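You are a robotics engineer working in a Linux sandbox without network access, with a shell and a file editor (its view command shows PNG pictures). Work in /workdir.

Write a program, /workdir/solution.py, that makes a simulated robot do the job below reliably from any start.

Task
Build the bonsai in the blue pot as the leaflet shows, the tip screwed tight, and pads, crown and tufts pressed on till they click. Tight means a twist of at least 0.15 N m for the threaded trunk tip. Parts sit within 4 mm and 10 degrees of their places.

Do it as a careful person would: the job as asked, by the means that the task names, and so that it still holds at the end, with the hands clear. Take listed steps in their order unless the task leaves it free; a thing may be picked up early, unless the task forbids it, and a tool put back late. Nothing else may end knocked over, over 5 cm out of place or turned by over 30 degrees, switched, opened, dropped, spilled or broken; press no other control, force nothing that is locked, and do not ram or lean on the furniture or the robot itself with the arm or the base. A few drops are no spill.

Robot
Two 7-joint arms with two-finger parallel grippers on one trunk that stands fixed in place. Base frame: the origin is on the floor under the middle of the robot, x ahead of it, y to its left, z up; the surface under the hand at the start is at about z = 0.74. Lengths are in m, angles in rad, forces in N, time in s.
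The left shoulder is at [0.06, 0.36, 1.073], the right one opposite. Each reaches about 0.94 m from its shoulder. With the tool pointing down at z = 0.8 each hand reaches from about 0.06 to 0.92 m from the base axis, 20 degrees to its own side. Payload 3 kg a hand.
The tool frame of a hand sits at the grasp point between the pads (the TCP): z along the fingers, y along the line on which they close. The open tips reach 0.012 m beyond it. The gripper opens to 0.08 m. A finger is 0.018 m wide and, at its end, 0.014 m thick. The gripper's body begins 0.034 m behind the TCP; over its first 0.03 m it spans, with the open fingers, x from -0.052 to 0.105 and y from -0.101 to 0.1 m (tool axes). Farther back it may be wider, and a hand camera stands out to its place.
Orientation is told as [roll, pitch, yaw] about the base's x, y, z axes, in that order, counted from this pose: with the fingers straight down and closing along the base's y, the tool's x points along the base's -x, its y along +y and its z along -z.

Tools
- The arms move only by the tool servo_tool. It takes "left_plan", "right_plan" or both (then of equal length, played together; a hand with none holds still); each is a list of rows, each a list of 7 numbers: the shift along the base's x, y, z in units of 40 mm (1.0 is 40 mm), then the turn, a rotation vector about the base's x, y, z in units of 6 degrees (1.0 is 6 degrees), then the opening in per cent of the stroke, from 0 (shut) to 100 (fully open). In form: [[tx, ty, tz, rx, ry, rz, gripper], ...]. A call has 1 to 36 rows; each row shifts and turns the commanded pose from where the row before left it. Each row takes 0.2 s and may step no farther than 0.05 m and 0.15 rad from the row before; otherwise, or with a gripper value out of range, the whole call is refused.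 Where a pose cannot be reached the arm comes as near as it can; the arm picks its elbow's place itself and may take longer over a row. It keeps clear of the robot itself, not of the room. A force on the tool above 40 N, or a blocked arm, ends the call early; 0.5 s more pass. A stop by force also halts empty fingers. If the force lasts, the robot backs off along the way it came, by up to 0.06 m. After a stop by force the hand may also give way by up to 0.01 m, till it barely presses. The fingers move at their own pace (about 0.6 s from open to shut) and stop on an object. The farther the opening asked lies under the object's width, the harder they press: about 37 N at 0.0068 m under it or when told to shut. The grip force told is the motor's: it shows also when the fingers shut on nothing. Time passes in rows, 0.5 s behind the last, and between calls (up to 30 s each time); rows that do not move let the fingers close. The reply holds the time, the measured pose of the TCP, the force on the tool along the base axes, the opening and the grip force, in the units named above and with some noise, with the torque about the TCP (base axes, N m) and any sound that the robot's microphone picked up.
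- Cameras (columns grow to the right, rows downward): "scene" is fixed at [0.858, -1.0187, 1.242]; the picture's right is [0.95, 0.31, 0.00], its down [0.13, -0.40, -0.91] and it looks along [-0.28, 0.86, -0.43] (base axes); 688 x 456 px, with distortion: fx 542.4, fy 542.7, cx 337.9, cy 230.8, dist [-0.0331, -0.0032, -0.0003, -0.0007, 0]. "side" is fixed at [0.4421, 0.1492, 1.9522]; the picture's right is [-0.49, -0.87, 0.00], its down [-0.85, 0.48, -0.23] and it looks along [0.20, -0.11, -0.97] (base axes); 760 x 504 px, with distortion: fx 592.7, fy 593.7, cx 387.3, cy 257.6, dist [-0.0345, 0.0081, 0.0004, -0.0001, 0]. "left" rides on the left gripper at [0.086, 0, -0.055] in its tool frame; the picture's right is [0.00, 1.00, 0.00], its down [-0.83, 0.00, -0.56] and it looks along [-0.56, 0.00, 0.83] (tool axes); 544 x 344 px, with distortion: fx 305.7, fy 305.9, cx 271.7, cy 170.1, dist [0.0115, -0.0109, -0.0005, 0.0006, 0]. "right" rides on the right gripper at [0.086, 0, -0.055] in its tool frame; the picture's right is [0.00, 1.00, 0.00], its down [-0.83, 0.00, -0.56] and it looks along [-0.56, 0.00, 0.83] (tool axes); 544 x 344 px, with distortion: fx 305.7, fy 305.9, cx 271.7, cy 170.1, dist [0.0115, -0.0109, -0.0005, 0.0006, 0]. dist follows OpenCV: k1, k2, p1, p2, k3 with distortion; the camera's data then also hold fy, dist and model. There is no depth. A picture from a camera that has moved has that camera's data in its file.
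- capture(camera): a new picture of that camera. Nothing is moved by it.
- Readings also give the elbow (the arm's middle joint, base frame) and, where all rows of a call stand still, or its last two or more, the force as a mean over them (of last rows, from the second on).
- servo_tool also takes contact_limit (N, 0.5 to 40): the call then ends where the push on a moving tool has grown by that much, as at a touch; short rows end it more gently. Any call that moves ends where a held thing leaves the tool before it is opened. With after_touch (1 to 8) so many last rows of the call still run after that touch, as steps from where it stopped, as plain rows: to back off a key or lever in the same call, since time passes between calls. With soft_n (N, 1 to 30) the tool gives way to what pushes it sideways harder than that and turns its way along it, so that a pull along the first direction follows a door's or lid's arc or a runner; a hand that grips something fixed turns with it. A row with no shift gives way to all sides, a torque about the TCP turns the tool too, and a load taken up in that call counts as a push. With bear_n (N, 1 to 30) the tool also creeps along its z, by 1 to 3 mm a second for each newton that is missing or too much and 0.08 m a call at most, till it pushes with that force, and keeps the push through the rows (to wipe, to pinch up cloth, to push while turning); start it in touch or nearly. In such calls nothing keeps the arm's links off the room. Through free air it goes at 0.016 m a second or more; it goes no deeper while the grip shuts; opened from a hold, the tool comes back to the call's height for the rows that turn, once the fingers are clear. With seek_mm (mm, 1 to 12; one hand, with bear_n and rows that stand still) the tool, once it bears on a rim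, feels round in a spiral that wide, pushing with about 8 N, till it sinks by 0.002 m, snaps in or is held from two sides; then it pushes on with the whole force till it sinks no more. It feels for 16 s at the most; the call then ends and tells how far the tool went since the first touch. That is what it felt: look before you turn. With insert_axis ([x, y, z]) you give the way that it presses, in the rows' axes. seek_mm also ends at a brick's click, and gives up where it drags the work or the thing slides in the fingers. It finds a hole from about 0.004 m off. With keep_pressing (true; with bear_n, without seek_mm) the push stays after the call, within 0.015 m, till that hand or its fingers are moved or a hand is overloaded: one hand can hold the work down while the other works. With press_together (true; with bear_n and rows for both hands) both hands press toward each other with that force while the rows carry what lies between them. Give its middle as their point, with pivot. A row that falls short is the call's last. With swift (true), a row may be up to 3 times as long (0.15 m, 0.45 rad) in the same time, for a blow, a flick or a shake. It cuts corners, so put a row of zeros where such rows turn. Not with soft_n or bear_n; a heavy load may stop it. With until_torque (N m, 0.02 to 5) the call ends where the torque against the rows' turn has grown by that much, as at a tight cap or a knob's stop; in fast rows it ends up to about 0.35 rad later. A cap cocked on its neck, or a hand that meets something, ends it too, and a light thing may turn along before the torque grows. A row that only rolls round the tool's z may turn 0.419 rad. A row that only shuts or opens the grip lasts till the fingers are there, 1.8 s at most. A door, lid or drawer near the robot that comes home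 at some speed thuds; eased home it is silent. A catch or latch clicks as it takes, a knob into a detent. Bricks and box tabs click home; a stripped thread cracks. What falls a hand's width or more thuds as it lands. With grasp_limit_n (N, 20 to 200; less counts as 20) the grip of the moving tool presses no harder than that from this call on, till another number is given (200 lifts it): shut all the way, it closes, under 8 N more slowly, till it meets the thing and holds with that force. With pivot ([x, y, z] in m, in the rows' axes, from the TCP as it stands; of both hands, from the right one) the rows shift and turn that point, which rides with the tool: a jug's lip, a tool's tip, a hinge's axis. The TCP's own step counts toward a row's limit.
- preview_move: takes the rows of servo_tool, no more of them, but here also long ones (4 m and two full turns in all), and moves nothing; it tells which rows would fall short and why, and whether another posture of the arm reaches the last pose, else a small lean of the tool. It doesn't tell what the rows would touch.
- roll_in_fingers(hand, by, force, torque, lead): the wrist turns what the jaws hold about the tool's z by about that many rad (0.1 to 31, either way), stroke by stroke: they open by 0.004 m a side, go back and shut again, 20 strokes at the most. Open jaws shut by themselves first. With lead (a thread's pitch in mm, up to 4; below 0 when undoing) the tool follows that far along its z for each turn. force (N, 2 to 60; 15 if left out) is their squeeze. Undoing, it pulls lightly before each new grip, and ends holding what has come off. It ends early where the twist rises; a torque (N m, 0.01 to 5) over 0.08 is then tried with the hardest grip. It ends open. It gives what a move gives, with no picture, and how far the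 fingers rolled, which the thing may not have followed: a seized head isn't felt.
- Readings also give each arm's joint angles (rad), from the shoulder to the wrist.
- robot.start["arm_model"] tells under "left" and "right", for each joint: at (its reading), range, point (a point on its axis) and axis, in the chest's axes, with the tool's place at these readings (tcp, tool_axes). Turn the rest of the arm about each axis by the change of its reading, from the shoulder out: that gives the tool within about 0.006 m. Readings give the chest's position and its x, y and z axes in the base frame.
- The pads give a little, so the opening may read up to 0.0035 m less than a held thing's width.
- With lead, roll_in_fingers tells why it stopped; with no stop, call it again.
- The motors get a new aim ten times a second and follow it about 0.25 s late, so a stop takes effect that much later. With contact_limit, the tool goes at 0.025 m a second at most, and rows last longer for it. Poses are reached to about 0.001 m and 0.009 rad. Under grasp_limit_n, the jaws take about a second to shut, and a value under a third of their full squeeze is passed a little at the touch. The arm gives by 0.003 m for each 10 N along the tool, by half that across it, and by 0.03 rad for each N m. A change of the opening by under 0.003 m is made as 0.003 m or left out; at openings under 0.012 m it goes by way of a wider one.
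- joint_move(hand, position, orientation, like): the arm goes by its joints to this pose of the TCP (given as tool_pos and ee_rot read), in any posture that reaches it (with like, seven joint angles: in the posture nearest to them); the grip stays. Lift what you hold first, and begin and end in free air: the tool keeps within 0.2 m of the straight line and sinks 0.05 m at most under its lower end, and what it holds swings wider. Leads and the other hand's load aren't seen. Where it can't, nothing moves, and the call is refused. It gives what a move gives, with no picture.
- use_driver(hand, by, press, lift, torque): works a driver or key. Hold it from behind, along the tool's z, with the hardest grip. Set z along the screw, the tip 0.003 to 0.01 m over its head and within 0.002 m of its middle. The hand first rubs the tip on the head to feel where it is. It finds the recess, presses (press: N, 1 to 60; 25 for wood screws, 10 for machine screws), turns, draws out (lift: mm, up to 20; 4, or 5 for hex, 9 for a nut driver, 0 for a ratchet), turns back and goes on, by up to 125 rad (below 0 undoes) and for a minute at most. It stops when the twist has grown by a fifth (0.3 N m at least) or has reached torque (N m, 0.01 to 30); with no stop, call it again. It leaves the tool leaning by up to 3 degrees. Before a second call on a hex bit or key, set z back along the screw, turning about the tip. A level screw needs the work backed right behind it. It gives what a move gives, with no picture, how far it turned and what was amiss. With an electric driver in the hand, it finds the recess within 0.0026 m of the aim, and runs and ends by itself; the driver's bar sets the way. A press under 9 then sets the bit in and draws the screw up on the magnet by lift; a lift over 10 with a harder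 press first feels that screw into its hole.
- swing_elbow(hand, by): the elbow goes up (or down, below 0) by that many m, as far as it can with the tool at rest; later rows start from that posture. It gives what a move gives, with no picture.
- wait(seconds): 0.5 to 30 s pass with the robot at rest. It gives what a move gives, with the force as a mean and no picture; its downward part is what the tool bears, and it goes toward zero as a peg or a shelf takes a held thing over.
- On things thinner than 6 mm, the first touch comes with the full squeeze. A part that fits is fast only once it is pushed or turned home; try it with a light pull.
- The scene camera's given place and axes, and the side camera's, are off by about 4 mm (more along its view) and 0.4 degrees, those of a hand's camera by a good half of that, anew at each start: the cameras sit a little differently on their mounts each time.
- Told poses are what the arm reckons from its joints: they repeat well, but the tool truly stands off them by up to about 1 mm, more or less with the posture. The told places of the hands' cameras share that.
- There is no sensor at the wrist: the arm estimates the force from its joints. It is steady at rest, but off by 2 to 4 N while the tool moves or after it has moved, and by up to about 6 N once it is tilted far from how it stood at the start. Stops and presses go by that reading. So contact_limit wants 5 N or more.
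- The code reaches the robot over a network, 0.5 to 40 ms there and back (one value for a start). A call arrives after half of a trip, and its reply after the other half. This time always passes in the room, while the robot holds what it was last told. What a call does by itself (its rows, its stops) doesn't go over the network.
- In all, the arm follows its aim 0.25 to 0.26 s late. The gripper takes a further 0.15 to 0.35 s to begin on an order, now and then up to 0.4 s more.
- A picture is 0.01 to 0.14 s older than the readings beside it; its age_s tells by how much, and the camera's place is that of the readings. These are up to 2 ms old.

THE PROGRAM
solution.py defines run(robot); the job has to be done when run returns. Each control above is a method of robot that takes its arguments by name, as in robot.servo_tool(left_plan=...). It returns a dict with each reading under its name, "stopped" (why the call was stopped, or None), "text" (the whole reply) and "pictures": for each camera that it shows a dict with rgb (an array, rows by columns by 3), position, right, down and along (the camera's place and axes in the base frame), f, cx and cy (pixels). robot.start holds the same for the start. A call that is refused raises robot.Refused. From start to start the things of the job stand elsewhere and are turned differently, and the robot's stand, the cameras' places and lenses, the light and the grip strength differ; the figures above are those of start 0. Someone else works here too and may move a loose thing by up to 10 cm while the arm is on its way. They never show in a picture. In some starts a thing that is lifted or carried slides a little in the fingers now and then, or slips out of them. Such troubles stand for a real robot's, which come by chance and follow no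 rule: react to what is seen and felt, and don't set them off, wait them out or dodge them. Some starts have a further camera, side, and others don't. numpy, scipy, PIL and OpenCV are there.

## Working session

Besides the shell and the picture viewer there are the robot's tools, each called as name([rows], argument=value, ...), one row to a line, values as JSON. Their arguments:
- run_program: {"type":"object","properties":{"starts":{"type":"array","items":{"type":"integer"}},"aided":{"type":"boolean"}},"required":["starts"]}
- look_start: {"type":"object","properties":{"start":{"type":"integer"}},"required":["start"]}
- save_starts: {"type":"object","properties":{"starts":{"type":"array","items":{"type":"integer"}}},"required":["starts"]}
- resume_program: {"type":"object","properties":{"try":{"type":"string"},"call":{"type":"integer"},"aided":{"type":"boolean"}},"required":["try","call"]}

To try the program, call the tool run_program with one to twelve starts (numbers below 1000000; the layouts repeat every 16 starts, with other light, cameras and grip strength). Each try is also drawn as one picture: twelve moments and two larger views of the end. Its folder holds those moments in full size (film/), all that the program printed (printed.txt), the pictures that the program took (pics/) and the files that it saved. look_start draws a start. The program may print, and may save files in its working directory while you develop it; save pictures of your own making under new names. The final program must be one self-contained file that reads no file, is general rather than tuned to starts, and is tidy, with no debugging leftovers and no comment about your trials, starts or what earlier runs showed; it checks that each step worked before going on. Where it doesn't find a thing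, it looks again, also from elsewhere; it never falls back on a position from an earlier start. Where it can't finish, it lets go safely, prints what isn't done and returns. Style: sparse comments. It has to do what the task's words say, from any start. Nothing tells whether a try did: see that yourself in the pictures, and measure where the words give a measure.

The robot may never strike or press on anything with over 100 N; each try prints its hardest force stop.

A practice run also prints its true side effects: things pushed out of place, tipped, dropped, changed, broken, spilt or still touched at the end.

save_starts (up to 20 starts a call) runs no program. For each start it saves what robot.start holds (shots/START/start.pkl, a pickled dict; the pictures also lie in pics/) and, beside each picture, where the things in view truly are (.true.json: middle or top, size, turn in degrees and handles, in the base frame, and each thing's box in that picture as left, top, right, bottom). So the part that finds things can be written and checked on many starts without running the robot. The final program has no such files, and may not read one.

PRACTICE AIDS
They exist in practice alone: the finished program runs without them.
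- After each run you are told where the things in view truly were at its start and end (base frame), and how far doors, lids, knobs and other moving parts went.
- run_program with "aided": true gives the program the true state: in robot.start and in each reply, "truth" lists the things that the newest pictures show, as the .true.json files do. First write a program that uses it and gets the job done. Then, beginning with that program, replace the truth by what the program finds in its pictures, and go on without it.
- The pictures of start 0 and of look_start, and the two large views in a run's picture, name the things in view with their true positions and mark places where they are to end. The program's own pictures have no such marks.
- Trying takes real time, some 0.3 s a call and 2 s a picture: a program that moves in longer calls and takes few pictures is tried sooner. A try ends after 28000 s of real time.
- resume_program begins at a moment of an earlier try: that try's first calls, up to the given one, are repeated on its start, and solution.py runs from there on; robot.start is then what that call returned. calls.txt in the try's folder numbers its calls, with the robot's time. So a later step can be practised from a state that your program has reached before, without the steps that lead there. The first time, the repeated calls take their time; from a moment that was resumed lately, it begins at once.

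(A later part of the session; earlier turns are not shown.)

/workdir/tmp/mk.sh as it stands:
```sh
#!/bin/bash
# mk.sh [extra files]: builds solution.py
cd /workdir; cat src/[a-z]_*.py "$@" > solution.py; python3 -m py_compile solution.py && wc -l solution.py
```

```bash
cd /workdir; cat src/f_find.py
```

```text
# ---------------------------------------------------------------- finding things on the table

CELL = 0.0025
TABLE_HEIGHT, BOARD_HEIGHT = 0.74, 0.009
TIP_LEAN, ROCK_LEAN = np.radians([112, 105])  # lying, they rest on their tapers


class Grid:
    """A patch of the table seen from above."""

    def __init__(self, low, high):
        self.low = np.array(low, float)
        self.xy = np.stack(np.meshgrid(*(np.arange(a, b, CELL) for a, b in zip(low, high)), indexing="ij"), -1)

    def at(self, z):
        return np.dstack([self.xy, np.full(self.xy.shape[:2], z)])

    def fuse(self, views, hidden, z, *names):
        """The named colours at height z, averaged over the views; near, steep views count most."""
        points = self.at(z)
        total, weights = np.zeros((len(names), *points.shape[:2])), np.full(points.shape[:2], 1e-6)
        for view, mask in zip(views, hidden):
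            uv, way = view.project(points), view.camera[:3, 3] - points
            weight = view.inside(uv) * (1 - view.sample(uv, np.float32(mask)))
            weight = weight * (0.3 * way[..., 2] / (way ** 2).sum(-1)) ** 3
            for layer, name in zip(total, names):
                layer += weight * view.sample(uv, view.layer(name))
            weights += weight
        return total / weights

    def peaks(self, score, least, apart):
        """The cells of a score's peaks, the highest first."""
        score, found = score.copy(), []
        while score.max() > least and len(found) < 16:
            best = np.unravel_index(score.argmax(), score.shape)
            found.append(best)
            score[np.linalg.norm(self.xy - self.xy[best], axis=-1) < apart] = 0
        return found


def disc_mean(image, radius):
    n = int(radius / CELL) + 1
    kernel = ramp(np.hypot(*np.mgrid[-n:n + 1, -n:n + 1]), radius / CELL + 0.5, radius / CELL - 0.5)
    return cv2.filter2D(image, -1, kernel / kernel.sum())


def largest_patch(mask):
    _, labels, stats, _ = cv2.connectedComponentsWithStats(np.uint8(mask))
    return labels == 1 + stats[1:, cv2.CC_STAT_AREA].argmax() if mask.any() else mask


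def inner_hull(mask):
    """The convex hull of a mask's largest patch, less a narrow border."""
    hull = np.zeros(mask.shape, np.uint8)
    cv2.fillConvexPoly(hull, cv2.convexHull(np.int32(np.argwhere(largest_patch(mask))[:, ::-1])), 1)
    return cv2.erode(hull, np.ones((7, 7), np.uint8), borderValue=0)


def table_colour(views):
    points = Grid((0.45, -0.45), (0.85, 0.45)).at(TABLE_HEIGHT)
    pixels = np.vstack([view.sample(uv)[view.inside(uv)] for view in views for uv in [view.project(points)]])
    pixels = pixels[(pixels.mean(1) > 0.8 * np.median(pixels.mean(1))) & (pixels[:, 2] > 0.6 * pixels[:, 0])]
    return np.median(pixels[pixels.max(1) <= max(250, np.percentile(pixels.max(1), 15))], axis=0)


def find_table(views, hidden):
    """The table top's least and greatest x and y."""
    grid = Grid((0.1, -0.95), (1.05, 0.95))
    top = largest_patch(disc_mean(grid.fuse(views, hidden, TABLE_HEIGHT, "table")[0], 0.005) > 0.5)
    rows, columns = (np.flatnonzero(top.sum(axis) > 0.25 * top.sum(axis).max()) for axis in (1, 0))
    return grid.xy[rows[0], columns[0]], grid.xy[rows[-1], columns[-1]]


def find_board(grid, views, hidden):
    """The outline of the wooden board, or None."""
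    patch = largest_patch(disc_mean(grid.fuse(views, hidden, TABLE_HEIGHT + BOARD_HEIGHT, "board")[0], 0.005) > 0.5)
    if patch.sum() * CELL ** 2 < 0.015:
        return None
    return cv2.boxPoints(cv2.minAreaRect(np.float32(grid.xy[patch] / MM))) * MM


def find_leaflet(views, rng):
    """The corners of the leaning leaflet, from features matched between pictures, or None."""
    sift, points = cv2.SIFT_create(), [np.zeros((0, 3))]
    features = [sift.detectAndCompute(cv2.resize(np.uint8(v.rgb[..., 1]), None, fx=2, fy=2), None) for v in views]
    for (a, (keys_a, looks_a)), (b, (keys_b, looks_b)) in combinations(zip(views, features), 2):
        if min(len(keys_a), len(keys_b)) < 2:
            continue
        matches = [m for m, n in cv2.BFMatcher().knnMatch(looks_a, looks_b, k=2) if m.distance < 0.8 * n.distance]
        if not matches:
            continue
        ray_a = a.rays(np.array([keys_a[m.queryIdx].pt for m in matches]) / 2 - 0.25)
        ray_b = b.rays(np.array([keys_b[m.trainIdx].pt for m in matches]) / 2 - 0.25)
        base, normal = b.camera[:3, 3] - a.camera[:3, 3], np.cross(ray_a, ray_b)
        depth = (np.cross(base, ray_b) * normal).sum(1) / ((normal ** 2).sum(1) + 1e-9)
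        good = (np.abs(unit(normal) @ base) < 0.004) & (np.linalg.norm(normal, axis=1) > 0.15) & (depth > 0.1)
        points.append((a.camera[:3, 3] + ray_a * depth[:, None])[good])
    points = np.vstack(points)
    points = points[(np.abs(points[:, 2] - TABLE_HEIGHT - 0.16) < 0.14) & (np.abs(points[:, 0] - 0.9) < 0.35)]
    best = []
    for _ in range(600 if len(points) > 20 else 0):
        p = rng.choice(points, 3, replace=False)
        normal = unit(np.cross(p[1] - p[0], p[2] - p[0]))
        if 0.3 < abs(normal[2]) < 0.8:
            best = max(best, points[np.abs((points - p[0]) @ normal) < 0.005], key=len)
    if len(best) < 20:
        return None
    middle = best.mean(0)
    normal = np.linalg.svd(best - middle, full_matrices=False)[2][2]
    across = unit(np.cross(UP, normal))
    upward = np.cross(normal, across)
    low, high = np.percentile((best - middle) @ across, [1, 99])
    margin = max(0.02, (LEAFLET_WIDTH - high + low) / 2 + 0.005)
    foot = middle - upward * (middle[2] - TABLE_HEIGHT) / upward[2]
    return np.array([foot + across * side + upward * up for side in (low - margin, high + margin) for up in (0, 0.32)])


def find_pot(grid, views, hidden):
    """The pot's rough pose from its blue rim round green moss, up to half a turn, or None."""
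    rim, moss = np.float32(grid.fuse(views, hidden, TABLE_HEIGHT + RIM_TOP * MM, "rim", "leaf"))
    rim, n = disc_mean(rim, 0.004), int(0.13 / CELL)
    offsets = np.dstack(np.mgrid[-n:n + 1, -n:n + 1]) * CELL
    best = 0.55, None
    for yaw in np.radians(np.arange(0, 180, 3)):
        edge = (np.abs(offsets @ yawed(yaw)[:2, :2]) - np.array(POT_HALF) * MM + 0.003).max(-1)
        score = sum(cv2.filter2D(image, -1, kernel / kernel.sum(), borderType=cv2.BORDER_CONSTANT) for image, kernel in
                    ((rim, np.abs(edge) < 0.003), (moss, np.abs(edge + 0.015) < 0.008)))
        if score.max() > best[0]:
            place = grid.xy[np.unravel_index(score.argmax(), score.shape)]
            best = score.max(), pose(yawed(yaw), [*place, TABLE_HEIGHT])
    return best[1]


def best_views(views, hidden, point, count=3):
    """The nearest, steepest views that show the point, with their masks."""
    around = point + ring(0, 0, 0, 0.02, 6)

    def merit(pair):
        view, mask = pair
        uv, way = view.project(around), view.camera[:3, 3] - point
        return np.mean(view.inside(uv) * (1 - view.sample(uv, np.float32(mask)))) ** 3 * way[2] / (way @ way)

    return tuple(map(list, zip(*sorted(zip(views, hidden), key=merit, reverse=True)[:count])))


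def doubt(across, height, tilt, yaw):
    return np.array([across, across, height, tilt, tilt, yaw])


def fit_best(model, starts, views, hidden, spread, reaches=(5, 3, 2)):
    return max((fit_pose(model, T, views, spread, reaches, hidden=hidden) for T in starts), key=Fit.share)


def on_bark(name, poses, views, hidden):
    """For each pose of a section, how well its twigs lie on bark."""
    spine = np.vstack([twig_line(nodes)[0][2:] for nodes in SECTIONS[name][3]]) * MM
    points, score = spine @ poses[:, :3, :3].transpose(0, 2, 1) + poses[:, None, :3, 3], 0
    for view, mask in zip(views, hidden):
        uv = view.project(points)
        seen = view.inside(uv) * (1 - view.sample(uv, np.float32(mask)))
        lines = cv2.GaussianBlur(view.layer("bark"), (0, 0), 1) - cv2.GaussianBlur(view.layer("bark"), (0, 0), 8)
        score += (seen * (view.sample(uv, lines) - 0.05)).mean(1)
    return score, points[..., 2].min(1)


def spun(lean, point, place):
    """Poses with that lean at every yaw, with the part's point at the place."""
    turns = [yawed(yaw) @ lean for yaw in np.radians(np.arange(0, 360, 4))]
    return np.array([pose(R, place - R @ point) for R in turns])


def section_starts(name, disc, views, hidden, floor):
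    """The likeliest poses of a standing section whose disc is at that point."""
    middle = np.array([*SECTIONS[name][1][:2], SECTION_HEIGHT]) * MM
    leans = [np.zeros(3), *ring(0, 0, 0, 0.17, 6), *ring(0, 0, 0, 0.34, 10)]
    poses = np.vstack([spun(turn(lean), middle, disc) for lean in leans])
    score, lowest = on_bark(name, poses, views, hidden)
    return poses[np.argsort(20 * np.maximum(floor - lowest, 0) - poses[:, 2, 2] - 1.5 * score)[:3]]


def fit_lying(name, xy, views, hidden, floor):
    """The best fit of a section that rests on some face of its hull with its trunk over xy."""
    middle = UP * SECTION_HEIGHT * MM / 2
    weight = 0.8 * middle + 0.2 * twig_balls(name)[:, :3].mean(0)
    faces = ConvexHull(MODELS[name].points).equations
    feet = weight - faces[:, :3] * (faces @ np.r_[weight, 1])[:, None]
    steady = (feet @ faces[:, :3].T + faces[:, 3]).max(1) < 1e-5
    starts = []
    for down in np.unique(faces[steady, :3].round(1), axis=0):
        T = grounded(name, pose(align(down + 1e-3, -UP)), floor)
        poses = spun(T[:3, :3], middle, np.r_[xy, apply(T, middle)[2]])
        starts.append(poses[on_bark(name, poses, views, hidden)[0].argmax()])
    return fit_best(BARE_MODELS[name], starts, views, hidden, doubt(0.005, 0.002, 0.1, 0.1), (7, 5, 3, 2))


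def grounded(kind, T, floor):
    return shifted(T, UP * (floor - apply(T, MODELS[kind].points)[:, 2].min()))


def middle_of(kind):
    return UP * PROFILES[kind][-1][0] * 0.45 * MM


def resting(kind, xy, floor, tilt=0.0, yaw=0.0):
    """The pose of a round part with its middle over xy."""
    R = yawed(yaw) @ turn([0, tilt, 0])
    return grounded(kind, pose(R, np.r_[xy, 0] - R @ middle_of(kind)), floor)


def postures(kind):
    """The tilts and yaws in which a round part can lie."""
    lean = np.pi / 2 if kind in LEAFY else ROCK_LEAN if kind in HOLLOWS else TIP_LEAN
    return [(0, 0), *((lean, yaw) for yaw in np.radians(np.arange(0, 360, 30)))] + [(np.pi, 0)] * (kind in LEAFY)


def underside_seen(kind, T, views, hidden):
    """From -1 to 1: whether the pictures show the smooth underside with its dark socket where this pose has it."""
    radius, votes = PROFILES[kind][0][1], []
    smooth = apply(T, np.vstack([ring(0, 0, 0, r, 24) for r in np.linspace(6, 0.8 * radius, 4)]) * MM)
    socket = apply(T, np.vstack([ring(0, 0, 0, r, 12) for r in (0, 1.5, 3)]) * MM)
    for view, mask in zip(views, hidden):
        uv = view.project(smooth)
        if unit(T[:3, 3] - view.camera[:3, 3]) @ T[:3, 2] > 0.35 and view.inside(uv).all() and not view.sample(
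                uv, np.uint8(mask)).any():
            low, middle, high = np.percentile(view.sample(uv).sum(-1), [15, 50, 85])
            votes.append(high - low < 0.2 * middle and view.sample(view.project(socket)).sum(-1).min() < 0.75 * middle)
    return 2 * np.mean(votes) - 1 if votes else 0.0


def fit_posture(kind, middles, views, hidden):
    """The best fit of a round part that may lie any way up, with its middle near one of these points."""
    fits = []
    for middle, (tilt, yaw) in product(middles, postures(kind)):
        R = yawed(yaw) @ turn([0, tilt, 0])
        spread = doubt(0.006, 0.006, 0.12 if tilt == ROCK_LEAN else 0.06, 0.2)
        fit = fit_pose(MODELS[kind], pose(R, middle - R @ middle_of(kind)), views, spread, (12, 9, 6, 4, 3), hidden)
        merit = fit.seen.sum() / (len(fit.seen) + 20) + 0.04 * (tilt == 0)
        fits.append((merit + 0.3 * underside_seen(kind, fit.T, views, hidden) if kind in LEAFY else merit, fit))
    return max(fits, key=lambda pair: pair[0])[1]


class Part:
    """A loose part; it is not `sure` where it may have tumbled, and `perched` where it lies on the pot."""

    def __init__(self, kind, T, sure=True, perched=False):
        self.kind, self.name, self.T, self.sure, self.perched = kind, name_of(kind), T, sure, perched

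    @property
    def tumbled(self):
        return self.kind != "tip" and tilt_of(self.T) > (0.7 if self.kind in SECTIONS else 0.25)

    @property
    def astray(self):
        """Whether it has to be put on the table the right way up before it can be built in."""
        return self.perched or self.tumbled

    @property
    def model(self):
        return BARE_MODELS[self.kind] if self.kind in SECTIONS and self.tumbled else MODELS[self.kind]

    @property
    def rests(self):
        """The tilts to put it down at, the best first; from a small one it rocks onto its foot."""
        if self.kind == "tip":
            return [TIP_LEAN * (tilt_of(self.T) > 1.2)]
        return [0, 0.25, 0.5] if self.tumbled else [0]


def find_parts(grid, views, hidden, floor_at, wanted, known, phantoms):
    """The loose parts of the wanted kinds, but none at the phantoms; the known ones help to tell the rocks apart."""
    floor = floor_at(grid.low)
    leaf, lime, tuft, stone, bark, *ground = grid.fuse(views, hidden, floor + 0.014,
                                                       "leaf", "lime", "tuft", "stone", "bark", "table", "board")
    tuft = tuft * (disc_mean(np.maximum(*ground), 0.035) > 0.25)
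    bark = bark * inner_hull(disc_mean(np.maximum(*ground), 0.005) > 0.6)

    def fit_at(cell, kind, ways=((0, 0),), spread=doubt(0.004, 0.0005, 0.01, 0.001)):
        xy = grid.xy[cell]
        return fit_best(MODELS[kind], [resting(kind, xy, floor_at(xy), *way) for way in ways],
                        *best_views(views, hidden, np.r_[xy, floor]), spread, (6, 5, 3, 2))

    blobs = [(("crown", "pad") if disc_mean(lime, 0.018)[cell] > 0.55 else ("pad", "crown"), cell)
             for cell in grid.peaks(disc_mean(leaf, 0.022), 0.4, 0.04)]
    blobs += [(("tuft",), cell) for cell in grid.peaks(disc_mean(tuft, 0.012) - disc_mean(tuft, 0.035), 0.35, 0.025)]
    parts = []
    for kinds, cell in blobs:
        if fit_at(cell, kinds[0]).share() > 0.85:
            parts.append(Part(kinds[0], resting(kinds[0], grid.xy[cell], floor_at(grid.xy[cell]))))
            continue
        fits = {kind: fit_at(cell, kind, postures(kind)) for kind in kinds}
        kind = max(kinds, key=lambda kind: fits[kind].share() + 0.15 * (kind == kinds[0]))
        if fits[kind].share() > 0.55:
            parts.append(Part(kind, fits[kind].T, sure=False))

    def unclaimed(colour, radius, least):
        taken = np.vstack([[9, 9, 9, 0]] + [placed(part.T, BALLS[part.kind]) for part in parts])
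        cells = grid.peaks(disc_mean(colour, radius) - disc_mean(colour, 0.035), least, 0.025)
        return [cell for cell in cells if np.linalg.norm(taken[:, :2] - grid.xy[cell], axis=1).min() > 0.007]

    names, doubtful = [name for name in SECTIONS if name in wanted], {}
    for name, colour in zip(names, grid.fuse(views, hidden, floor + 0.03, *names)):
        score = disc_mean(colour, SECTIONS[name][2] * MM) * ramp(disc_mean(bark, 0.03), 0.02, 0.1)
        fits = [Fit(None)]
        for cell in grid.peaks(score - disc_mean(colour, 0.03), 0.15, 0.03)[:3]:
            disc = np.r_[grid.xy[cell], floor_at(grid.xy[cell]) + SECTION_HEIGHT * MM]
            near = best_views(views, hidden, disc)
            starts = section_starts(name, disc, *near, floor)
            fits.append(fit_best(MODELS[name], starts, *near, doubt(0.005, 0.005, 0.2, 0.1)))
        fit = max(fits, key=Fit.share)
        if fit.share() > 0.6:
            parts.append(Part(name, fit.T))
        else:
            doubtful[name] = fit
    for name, fit in doubtful.items():
        places = [np.r_[grid.xy[cell], floor_at(grid.xy[cell])] for cell in unclaimed(bark, 0.011, 0.25)[:4]]
        fits = [fit_lying(name, place[:2], *best_views(views, hidden, place), place[2]) for place in places]
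        fit = max([fit] + [other for other in fits if other.share() > 0.65], key=Fit.share)
        if fit.share() > 0.45:
            parts.append(Part(name, fit.T))

    if "tip" in wanted:
        fits = [fit_at(cell, "tip", postures("tip"), doubt(0.004, 0.002, 0.1, 0.3))
                for cell in unclaimed(bark, 0.011, 0.25)[:4]]
        parts += [Part("tip", grounded("tip", fit.T, floor_at(fit.T[:2, 3])))
                  for fit in sorted(fits, key=Fit.share)[-1:] if fit.share() > 0.45]

    rocks, cells = [kind for kind in HOLLOWS if kind in wanted], unclaimed(stone, 0.009, 0.25)
    cells = [cell for cell in cells if all(norm(grid.xy[cell] - xy) > 0.025 for xy in phantoms)][:6]
    if rocks and cells:
        fits, at = [[fit_at(cell, kind) for kind in rocks] for cell in cells], tuple(np.transpose(cells))
        shares = np.array([[fit.share() for fit in row] for row in fits])
        likeness = (disc_mean(stone, 0.009) - disc_mean(stone, 0.035))[at] + shares.max(1)
        sizes = np.sqrt(disc_mean(stone, 0.022)[at])[:, None] * 23 / [HOLLOWS[kind][2] for kind in rocks]
        merit = shares + 2 * likeness[:, None] - 2 * np.abs(np.log(sizes))
        merit += [[any(part.kind == kind and norm(part.T[:2, 3] - grid.xy[cell]) < 0.01 for part in known)
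                   for kind in rocks] for cell in cells]
        parts += [Part(rocks[k], fits[i][k].T) for i, k in zip(*linear_sum_assignment(-merit)) if likeness[i] > 0.8]
    return parts
```

```bash
cd /workdir; cat src/g_bench.py
```

```text
# ---------------------------------------------------------------- what is known of the bench

STAGE = (0.5, 0.0)  # where both hands reach


class Bench:
    def __init__(self):
        self.floor, self.pot = TABLE_HEIGHT, None
        self.table = self.leaflet = self.board = None
        self.fixtures = self.reserved = self.snags = np.zeros((0, 4))
        self.loose, self.built = [], []
        self.phantoms = []  # places that only looked like a part from afar

    def on_board(self, xy, margin=0.0):
        return self.board is not None and cv2.pointPolygonTest(
            np.float32(self.board), tuple(map(float, xy)), True) > -margin

    def floor_at(self, xy):
        return self.floor + BOARD_HEIGHT * self.on_board(xy)

    def parts(self, kind):
        """The loose parts of a kind, the nearest to the pot first."""
        return sorted((part for part in self.loose if part.kind == kind), key=self.distance)

    def count(self):
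        return Counter(part.kind for part in self.loose)

    def distance(self, part):
        return norm(part.T[:2, 3] - self.pot[:2, 3])

    def near_pot(self):
        return [part for part in self.loose if self.distance(part) < 0.3 and not part.perched]

    def balls(self, without=(), built=None, pot=None):
        """All obstacles but the given loose parts; `built` and `pot` look ahead to a later state."""
        pot = self.pot if pot is None else pot
        parts = [placed(part.T, BALLS[part.kind]) for part in self.loose if part not in without]
        if pot is not None:
            parts += [placed(pot @ step.seat, BALLS[step.kind]) for step in built or self.built]
            parts.append(placed(pot, POT_BALLS))
        return np.vstack([self.fixtures, self.snags, *parts])

    def swept(self, goal):
        """The room that the pot takes on its way to the goal."""
        way = difference(goal, self.pot)
        return np.vstack([placed(nudged(self.pot, way * t), POT_BALLS[POT_BALLS[:, 2] < MOSS * MM + 0.001])
                          for t in np.linspace(0, 1, int(norm(way[:3]) / 0.02) + 3)])

    def in_way(self, balls):
        return [part for part in self.loose if ball_gap([placed(part.T, BALLS[part.kind])], balls)[0] < 0.005]

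    def looks_bare(self, balls, views):
        """Whether the pictures show no part's colour on the table under these balls."""
        grid = Grid(balls[:, :2].min(0) - 0.02, balls[:, :2].max(0) + 0.02)
        hidden = self.masks(views, self.pot_bodies())
        colours = grid.fuse(views, hidden, self.floor + 0.014, "leaf", "tuft", "stone", "bark")
        under = np.zeros(colours.shape[1:], np.uint8)
        cv2.fillConvexPoly(under, cv2.convexHull(np.int32((balls[:, 1::-1] - grid.low[::-1]) / CELL)), 1)
        return (disc_mean(colours.max(0), 0.009) * under).max() < 0.45

    def pot_spots(self, around, radii):
        """Poses round about to which the pot can slide; first those with little in the way, and toward the robot."""
        spots = []
        for radius, way, yaw in product(radii, np.radians([0, 30, -30, 60, -60, 90, -90]), np.radians([0, 20, -20])):
            T = nudged(around, np.r_[-radius * yawed(way)[:, 0], UP * yaw])
            swept = self.swept(T)
            base = swept[swept[:, 2] < self.floor + 0.02]
            if not any(self.on_board(p[:2], 0.002) for p in base[::2]) and ball_gap([base], self.fixtures)[0] > -0.002:
                spots.append((len(self.in_way(swept)) + abs(way) + abs(yaw) + 20 * radius, T))
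        yield from (T for _, T in sorted(spots, key=lambda spot: spot[0]))

    def pot_model(self, only=None):
        """The pot with all that is built, or `only` one step's part in its own frame; the rest just hides things."""
        stack = sum(step.kind in SECTIONS for step in self.built)
        pieces = tray_pieces()
        if not any(step.kind == "tip" for step in self.built):
            pieces += rod_pieces(min(STUMP_TOP + SECTION_PITCH * stack, ROD_TOP - 1))
        if only:
            pieces = [(BLANK, points) for _, points in pieces]
        for step in self.built:
            shown = step is only if only else step.kind in SECTIONS
            swell = 1 if shown or step.kind in SECTIONS else 1.08
            pieces += [(material if shown else BLANK, apply(step.seat, points * swell * MM) / MM)
                       for material, points in part_pieces(step.kind)]
        frame = inverse(only.seat) if only else np.eye(4)
        return Model([(material, apply(frame, points * MM) / MM) for material, points in pieces])

    def tree_bodies(self):
        return [body for step in self.built for body in MODELS[step.kind].bodies(self.pot @ step.seat)]

    def pot_bodies(self):
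        x, y = POT_HALF
        return [apply(self.pot, box(-x, x, -y, y, 0, RIM_TOP) * MM), *self.pot_model().bodies(self.pot)]

    def masks(self, views, bodies=()):
        """For each view, the mask of the hand, the leaflet and the given bodies."""
        if self.leaflet is not None:
            bodies = [*bodies, np.vstack([self.leaflet, self.leaflet * [1, 1, 0] + UP * self.floor])]
        return [view.mask(bodies) for view in views]

    def map_fixtures(self, views):
        leaflet = find_leaflet(views, np.random.default_rng(0))
        self.leaflet = self.leaflet if leaflet is None else leaflet
        hidden = self.masks(views)
        self.table = find_table(views, hidden)
        self.board = find_board(Grid(*self.table), views, hidden)
        self.map_obstacles()

    def map_obstacles(self):
        balls = [np.zeros((0, 4))]
        if self.leaflet is not None:
            sides = [spaced(self.leaflet[i:i + 2], 0.014) for i in (0, 2)]
            lines = [*zip(*sides), *((p, [*p[:2], self.floor]) for side in sides for p in side)]
            behind = unit((self.leaflet[1] - self.leaflet[0]) * [1, 1, 0]) * 0.006
            balls += [balls_at(spaced(line, 0.014) + behind, 0.008) for line in lines]
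        if self.board is not None:
            corners = np.c_[self.board, np.full(4, self.floor + BOARD_HEIGHT - 0.003)]
            balls.append(balls_at(spaced([*corners, corners[0]], 0.006), 0.0035))
            balls += [balls_at(spaced([p, p + corners[3] - corners[0]], 0.013), 0.003)
                      for p in spaced(corners[:2], 0.013)]
            yaw = (heading(corners[1] - corners[0]) + np.pi / 4) % (np.pi / 2) - np.pi / 4
            balls.append(placed(pose(yawed(yaw), corners.mean(0) + UP * 0.003), board_balls()))
        self.fixtures = np.vstack(balls)

    def find_pot(self, views):
        hidden = self.masks(views)
        rough = find_pot(Grid(*self.table), views, hidden)
        starts = [] if rough is None else [shifted(rough, UP * (self.floor - rough[2, 3])) @ pose(yawed(flip))
                                           for flip in (0, np.pi)]
        fits = []
        for T in starts + [self.pot] * (self.pot is not None):
            near, masks = best_views(views, hidden, T[:3, 3], 4)
            fits.append(fit_pose(self.pot_model(), T, near, doubt(0.006, 0.001, 0.002, 0.06), (8, 6, 4, 3), masks))
        fits = [fit for fit in fits if fit.share(RIM) > 0.3]
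        if fits:
            self.pot = max(fits, key=lambda fit: fit.share(IN_MOSS, STEEL, BARK, DISC)).T
        return bool(fits)

    def fit_pot(self, views):
        return fit_pose(self.pot_model(), self.pot, views, doubt(0.0015, 0.0004, 0.001, 0.015), (8, 5, 3, 2),
                        self.masks(views))

    def find_parts(self, views, wanted):
        """Finds the parts on the table; one that turns up anew may have tumbled."""
        low, high = self.table
        hidden = self.masks(views, self.pot_bodies())
        known, self.loose = [part for part in self.loose if not part.perched], []
        grid = Grid(low - 0.005, high - 0.01)
        for new in find_parts(grid, views, hidden, self.floor_at, wanted, known, self.phantoms):
            part = next((old for old in known if old.kind == new.kind and old not in self.loose
                         and norm(old.T[:2, 3] - new.T[:2, 3]) < 0.025), None)
            if part is None:
                part, new.sure = new, new.sure and not (known or self.built)
            part.T = new.T
            self.loose.append(part)

    def find_perched(self, kind, views):
        """The best fit of a part that may have fallen onto the pot or the tree."""
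        bodies = self.tree_bodies() + [body for part in self.loose for body in MODELS[part.kind].bodies(part.T)]
        hidden = self.masks(views, bodies)
        top = max([MOSS * MM] + [step.place[2, 3] + 0.03 for step in self.built]) + 0.04
        cells = np.mgrid[-0.14:0.14:0.005, -0.11:0.13:0.005, MOSS * MM:top:0.005]
        points = apply(self.pot, cells.reshape(3, cells.shape[1], -1).T)
        colour = "stone" if kind in HOLLOWS else "bark" if kind == "tip" else kind
        radius, score = GRIPS[kind][1] * MM / 2, 0
        for view, mask in zip(views, hidden):
            size = radius * view.focal[0] / norm(view.camera[:3, 3] - points.mean((0, 1)))
            layer = np.where(mask, 0, view.layer(colour) - 0.3).astype(np.float32)
            uv = view.project(points)
            score += view.inside(uv) * view.sample(uv, cv2.GaussianBlur(layer, (0, 0), size / 2))
        middles = []
        for _ in range(4):
            middles.append(points.reshape(-1, 3)[score.argmax()])
            score[np.linalg.norm(points - middles[-1], axis=-1) < 0.02] = -np.inf
        if kind in SECTIONS:
            starts = [T for disc in middles for T in section_starts(kind, disc, views, hidden, self.floor)]
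            return fit_best(MODELS[kind], starts, views, hidden, doubt(0.005, 0.005, 0.3, 0.1), (10, 7, 5, 3, 2))
        return fit_posture(kind, middles, views, hidden)

    def free_spots(self, part, tilt, near=STAGE):
        """Roomy poses on the bare table, with that tilt or, for None, as the part lay."""
        grid = Grid(*self.table)
        last = np.array(grid.xy.shape[:2]) - 1
        free = np.pad(np.ones(last - 1, np.uint8), 1)
        cells = np.int32(np.clip((np.vstack([self.balls(), self.reserved])[:, :2] - grid.low) / CELL, 0, last))
        free[cells[:, 0], cells[:, 1]] = 0
        room = cv2.distanceTransform(free, cv2.DIST_L2, 5) * CELL
        places = grid.xy[::6, ::6].reshape(-1, 2)
        under_tree = ramp(np.linalg.norm(places - apply(self.pot, np.r_[ROD, 0] * MM)[:2], axis=1), 0.24, 0.16)
        bother = 0.1 * (np.linalg.norm(places - near, axis=1) + under_tree)
        spins = YAWS[::9 if part.kind in SECTIONS else 18] if tilt else YAWS[:1]
        leans, spots = [pose(part.T[:3, :3])] if tilt is None else pose(turn([0, tilt, 0])) @ spins, []
        for yaw, lean in product(YAWS[::3], leans):
            T = grounded(part.kind, yaw @ lean, self.floor)
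            points = apply(T, MODELS[part.kind].points[::5])
            cells = np.int32(np.clip((places[:, None] + points[:, :2] - grid.low) / CELL, 0, last))
            least = room[cells[..., 0], cells[..., 1]].min(1)
            merit = np.minimum(least, 0.1 if part.tumbled else 0.05) - bother
            merit[least < 0.02] = -np.inf
            for _ in range(4):
                if np.isfinite(merit.max()):
                    place = places[merit.argmax()]
                    spots.append(shifted(T, [*place, 0]))
                    merit[np.linalg.norm(places - place, axis=1) < 0.06] = -np.inf
        return np.reshape(spots, (-1, 4, 4))
```

```bash
cd /workdir; cp -r src src_bak14; bash tmp/mk.sh tmp/dev.py
```

```text
2671 solution.py
```

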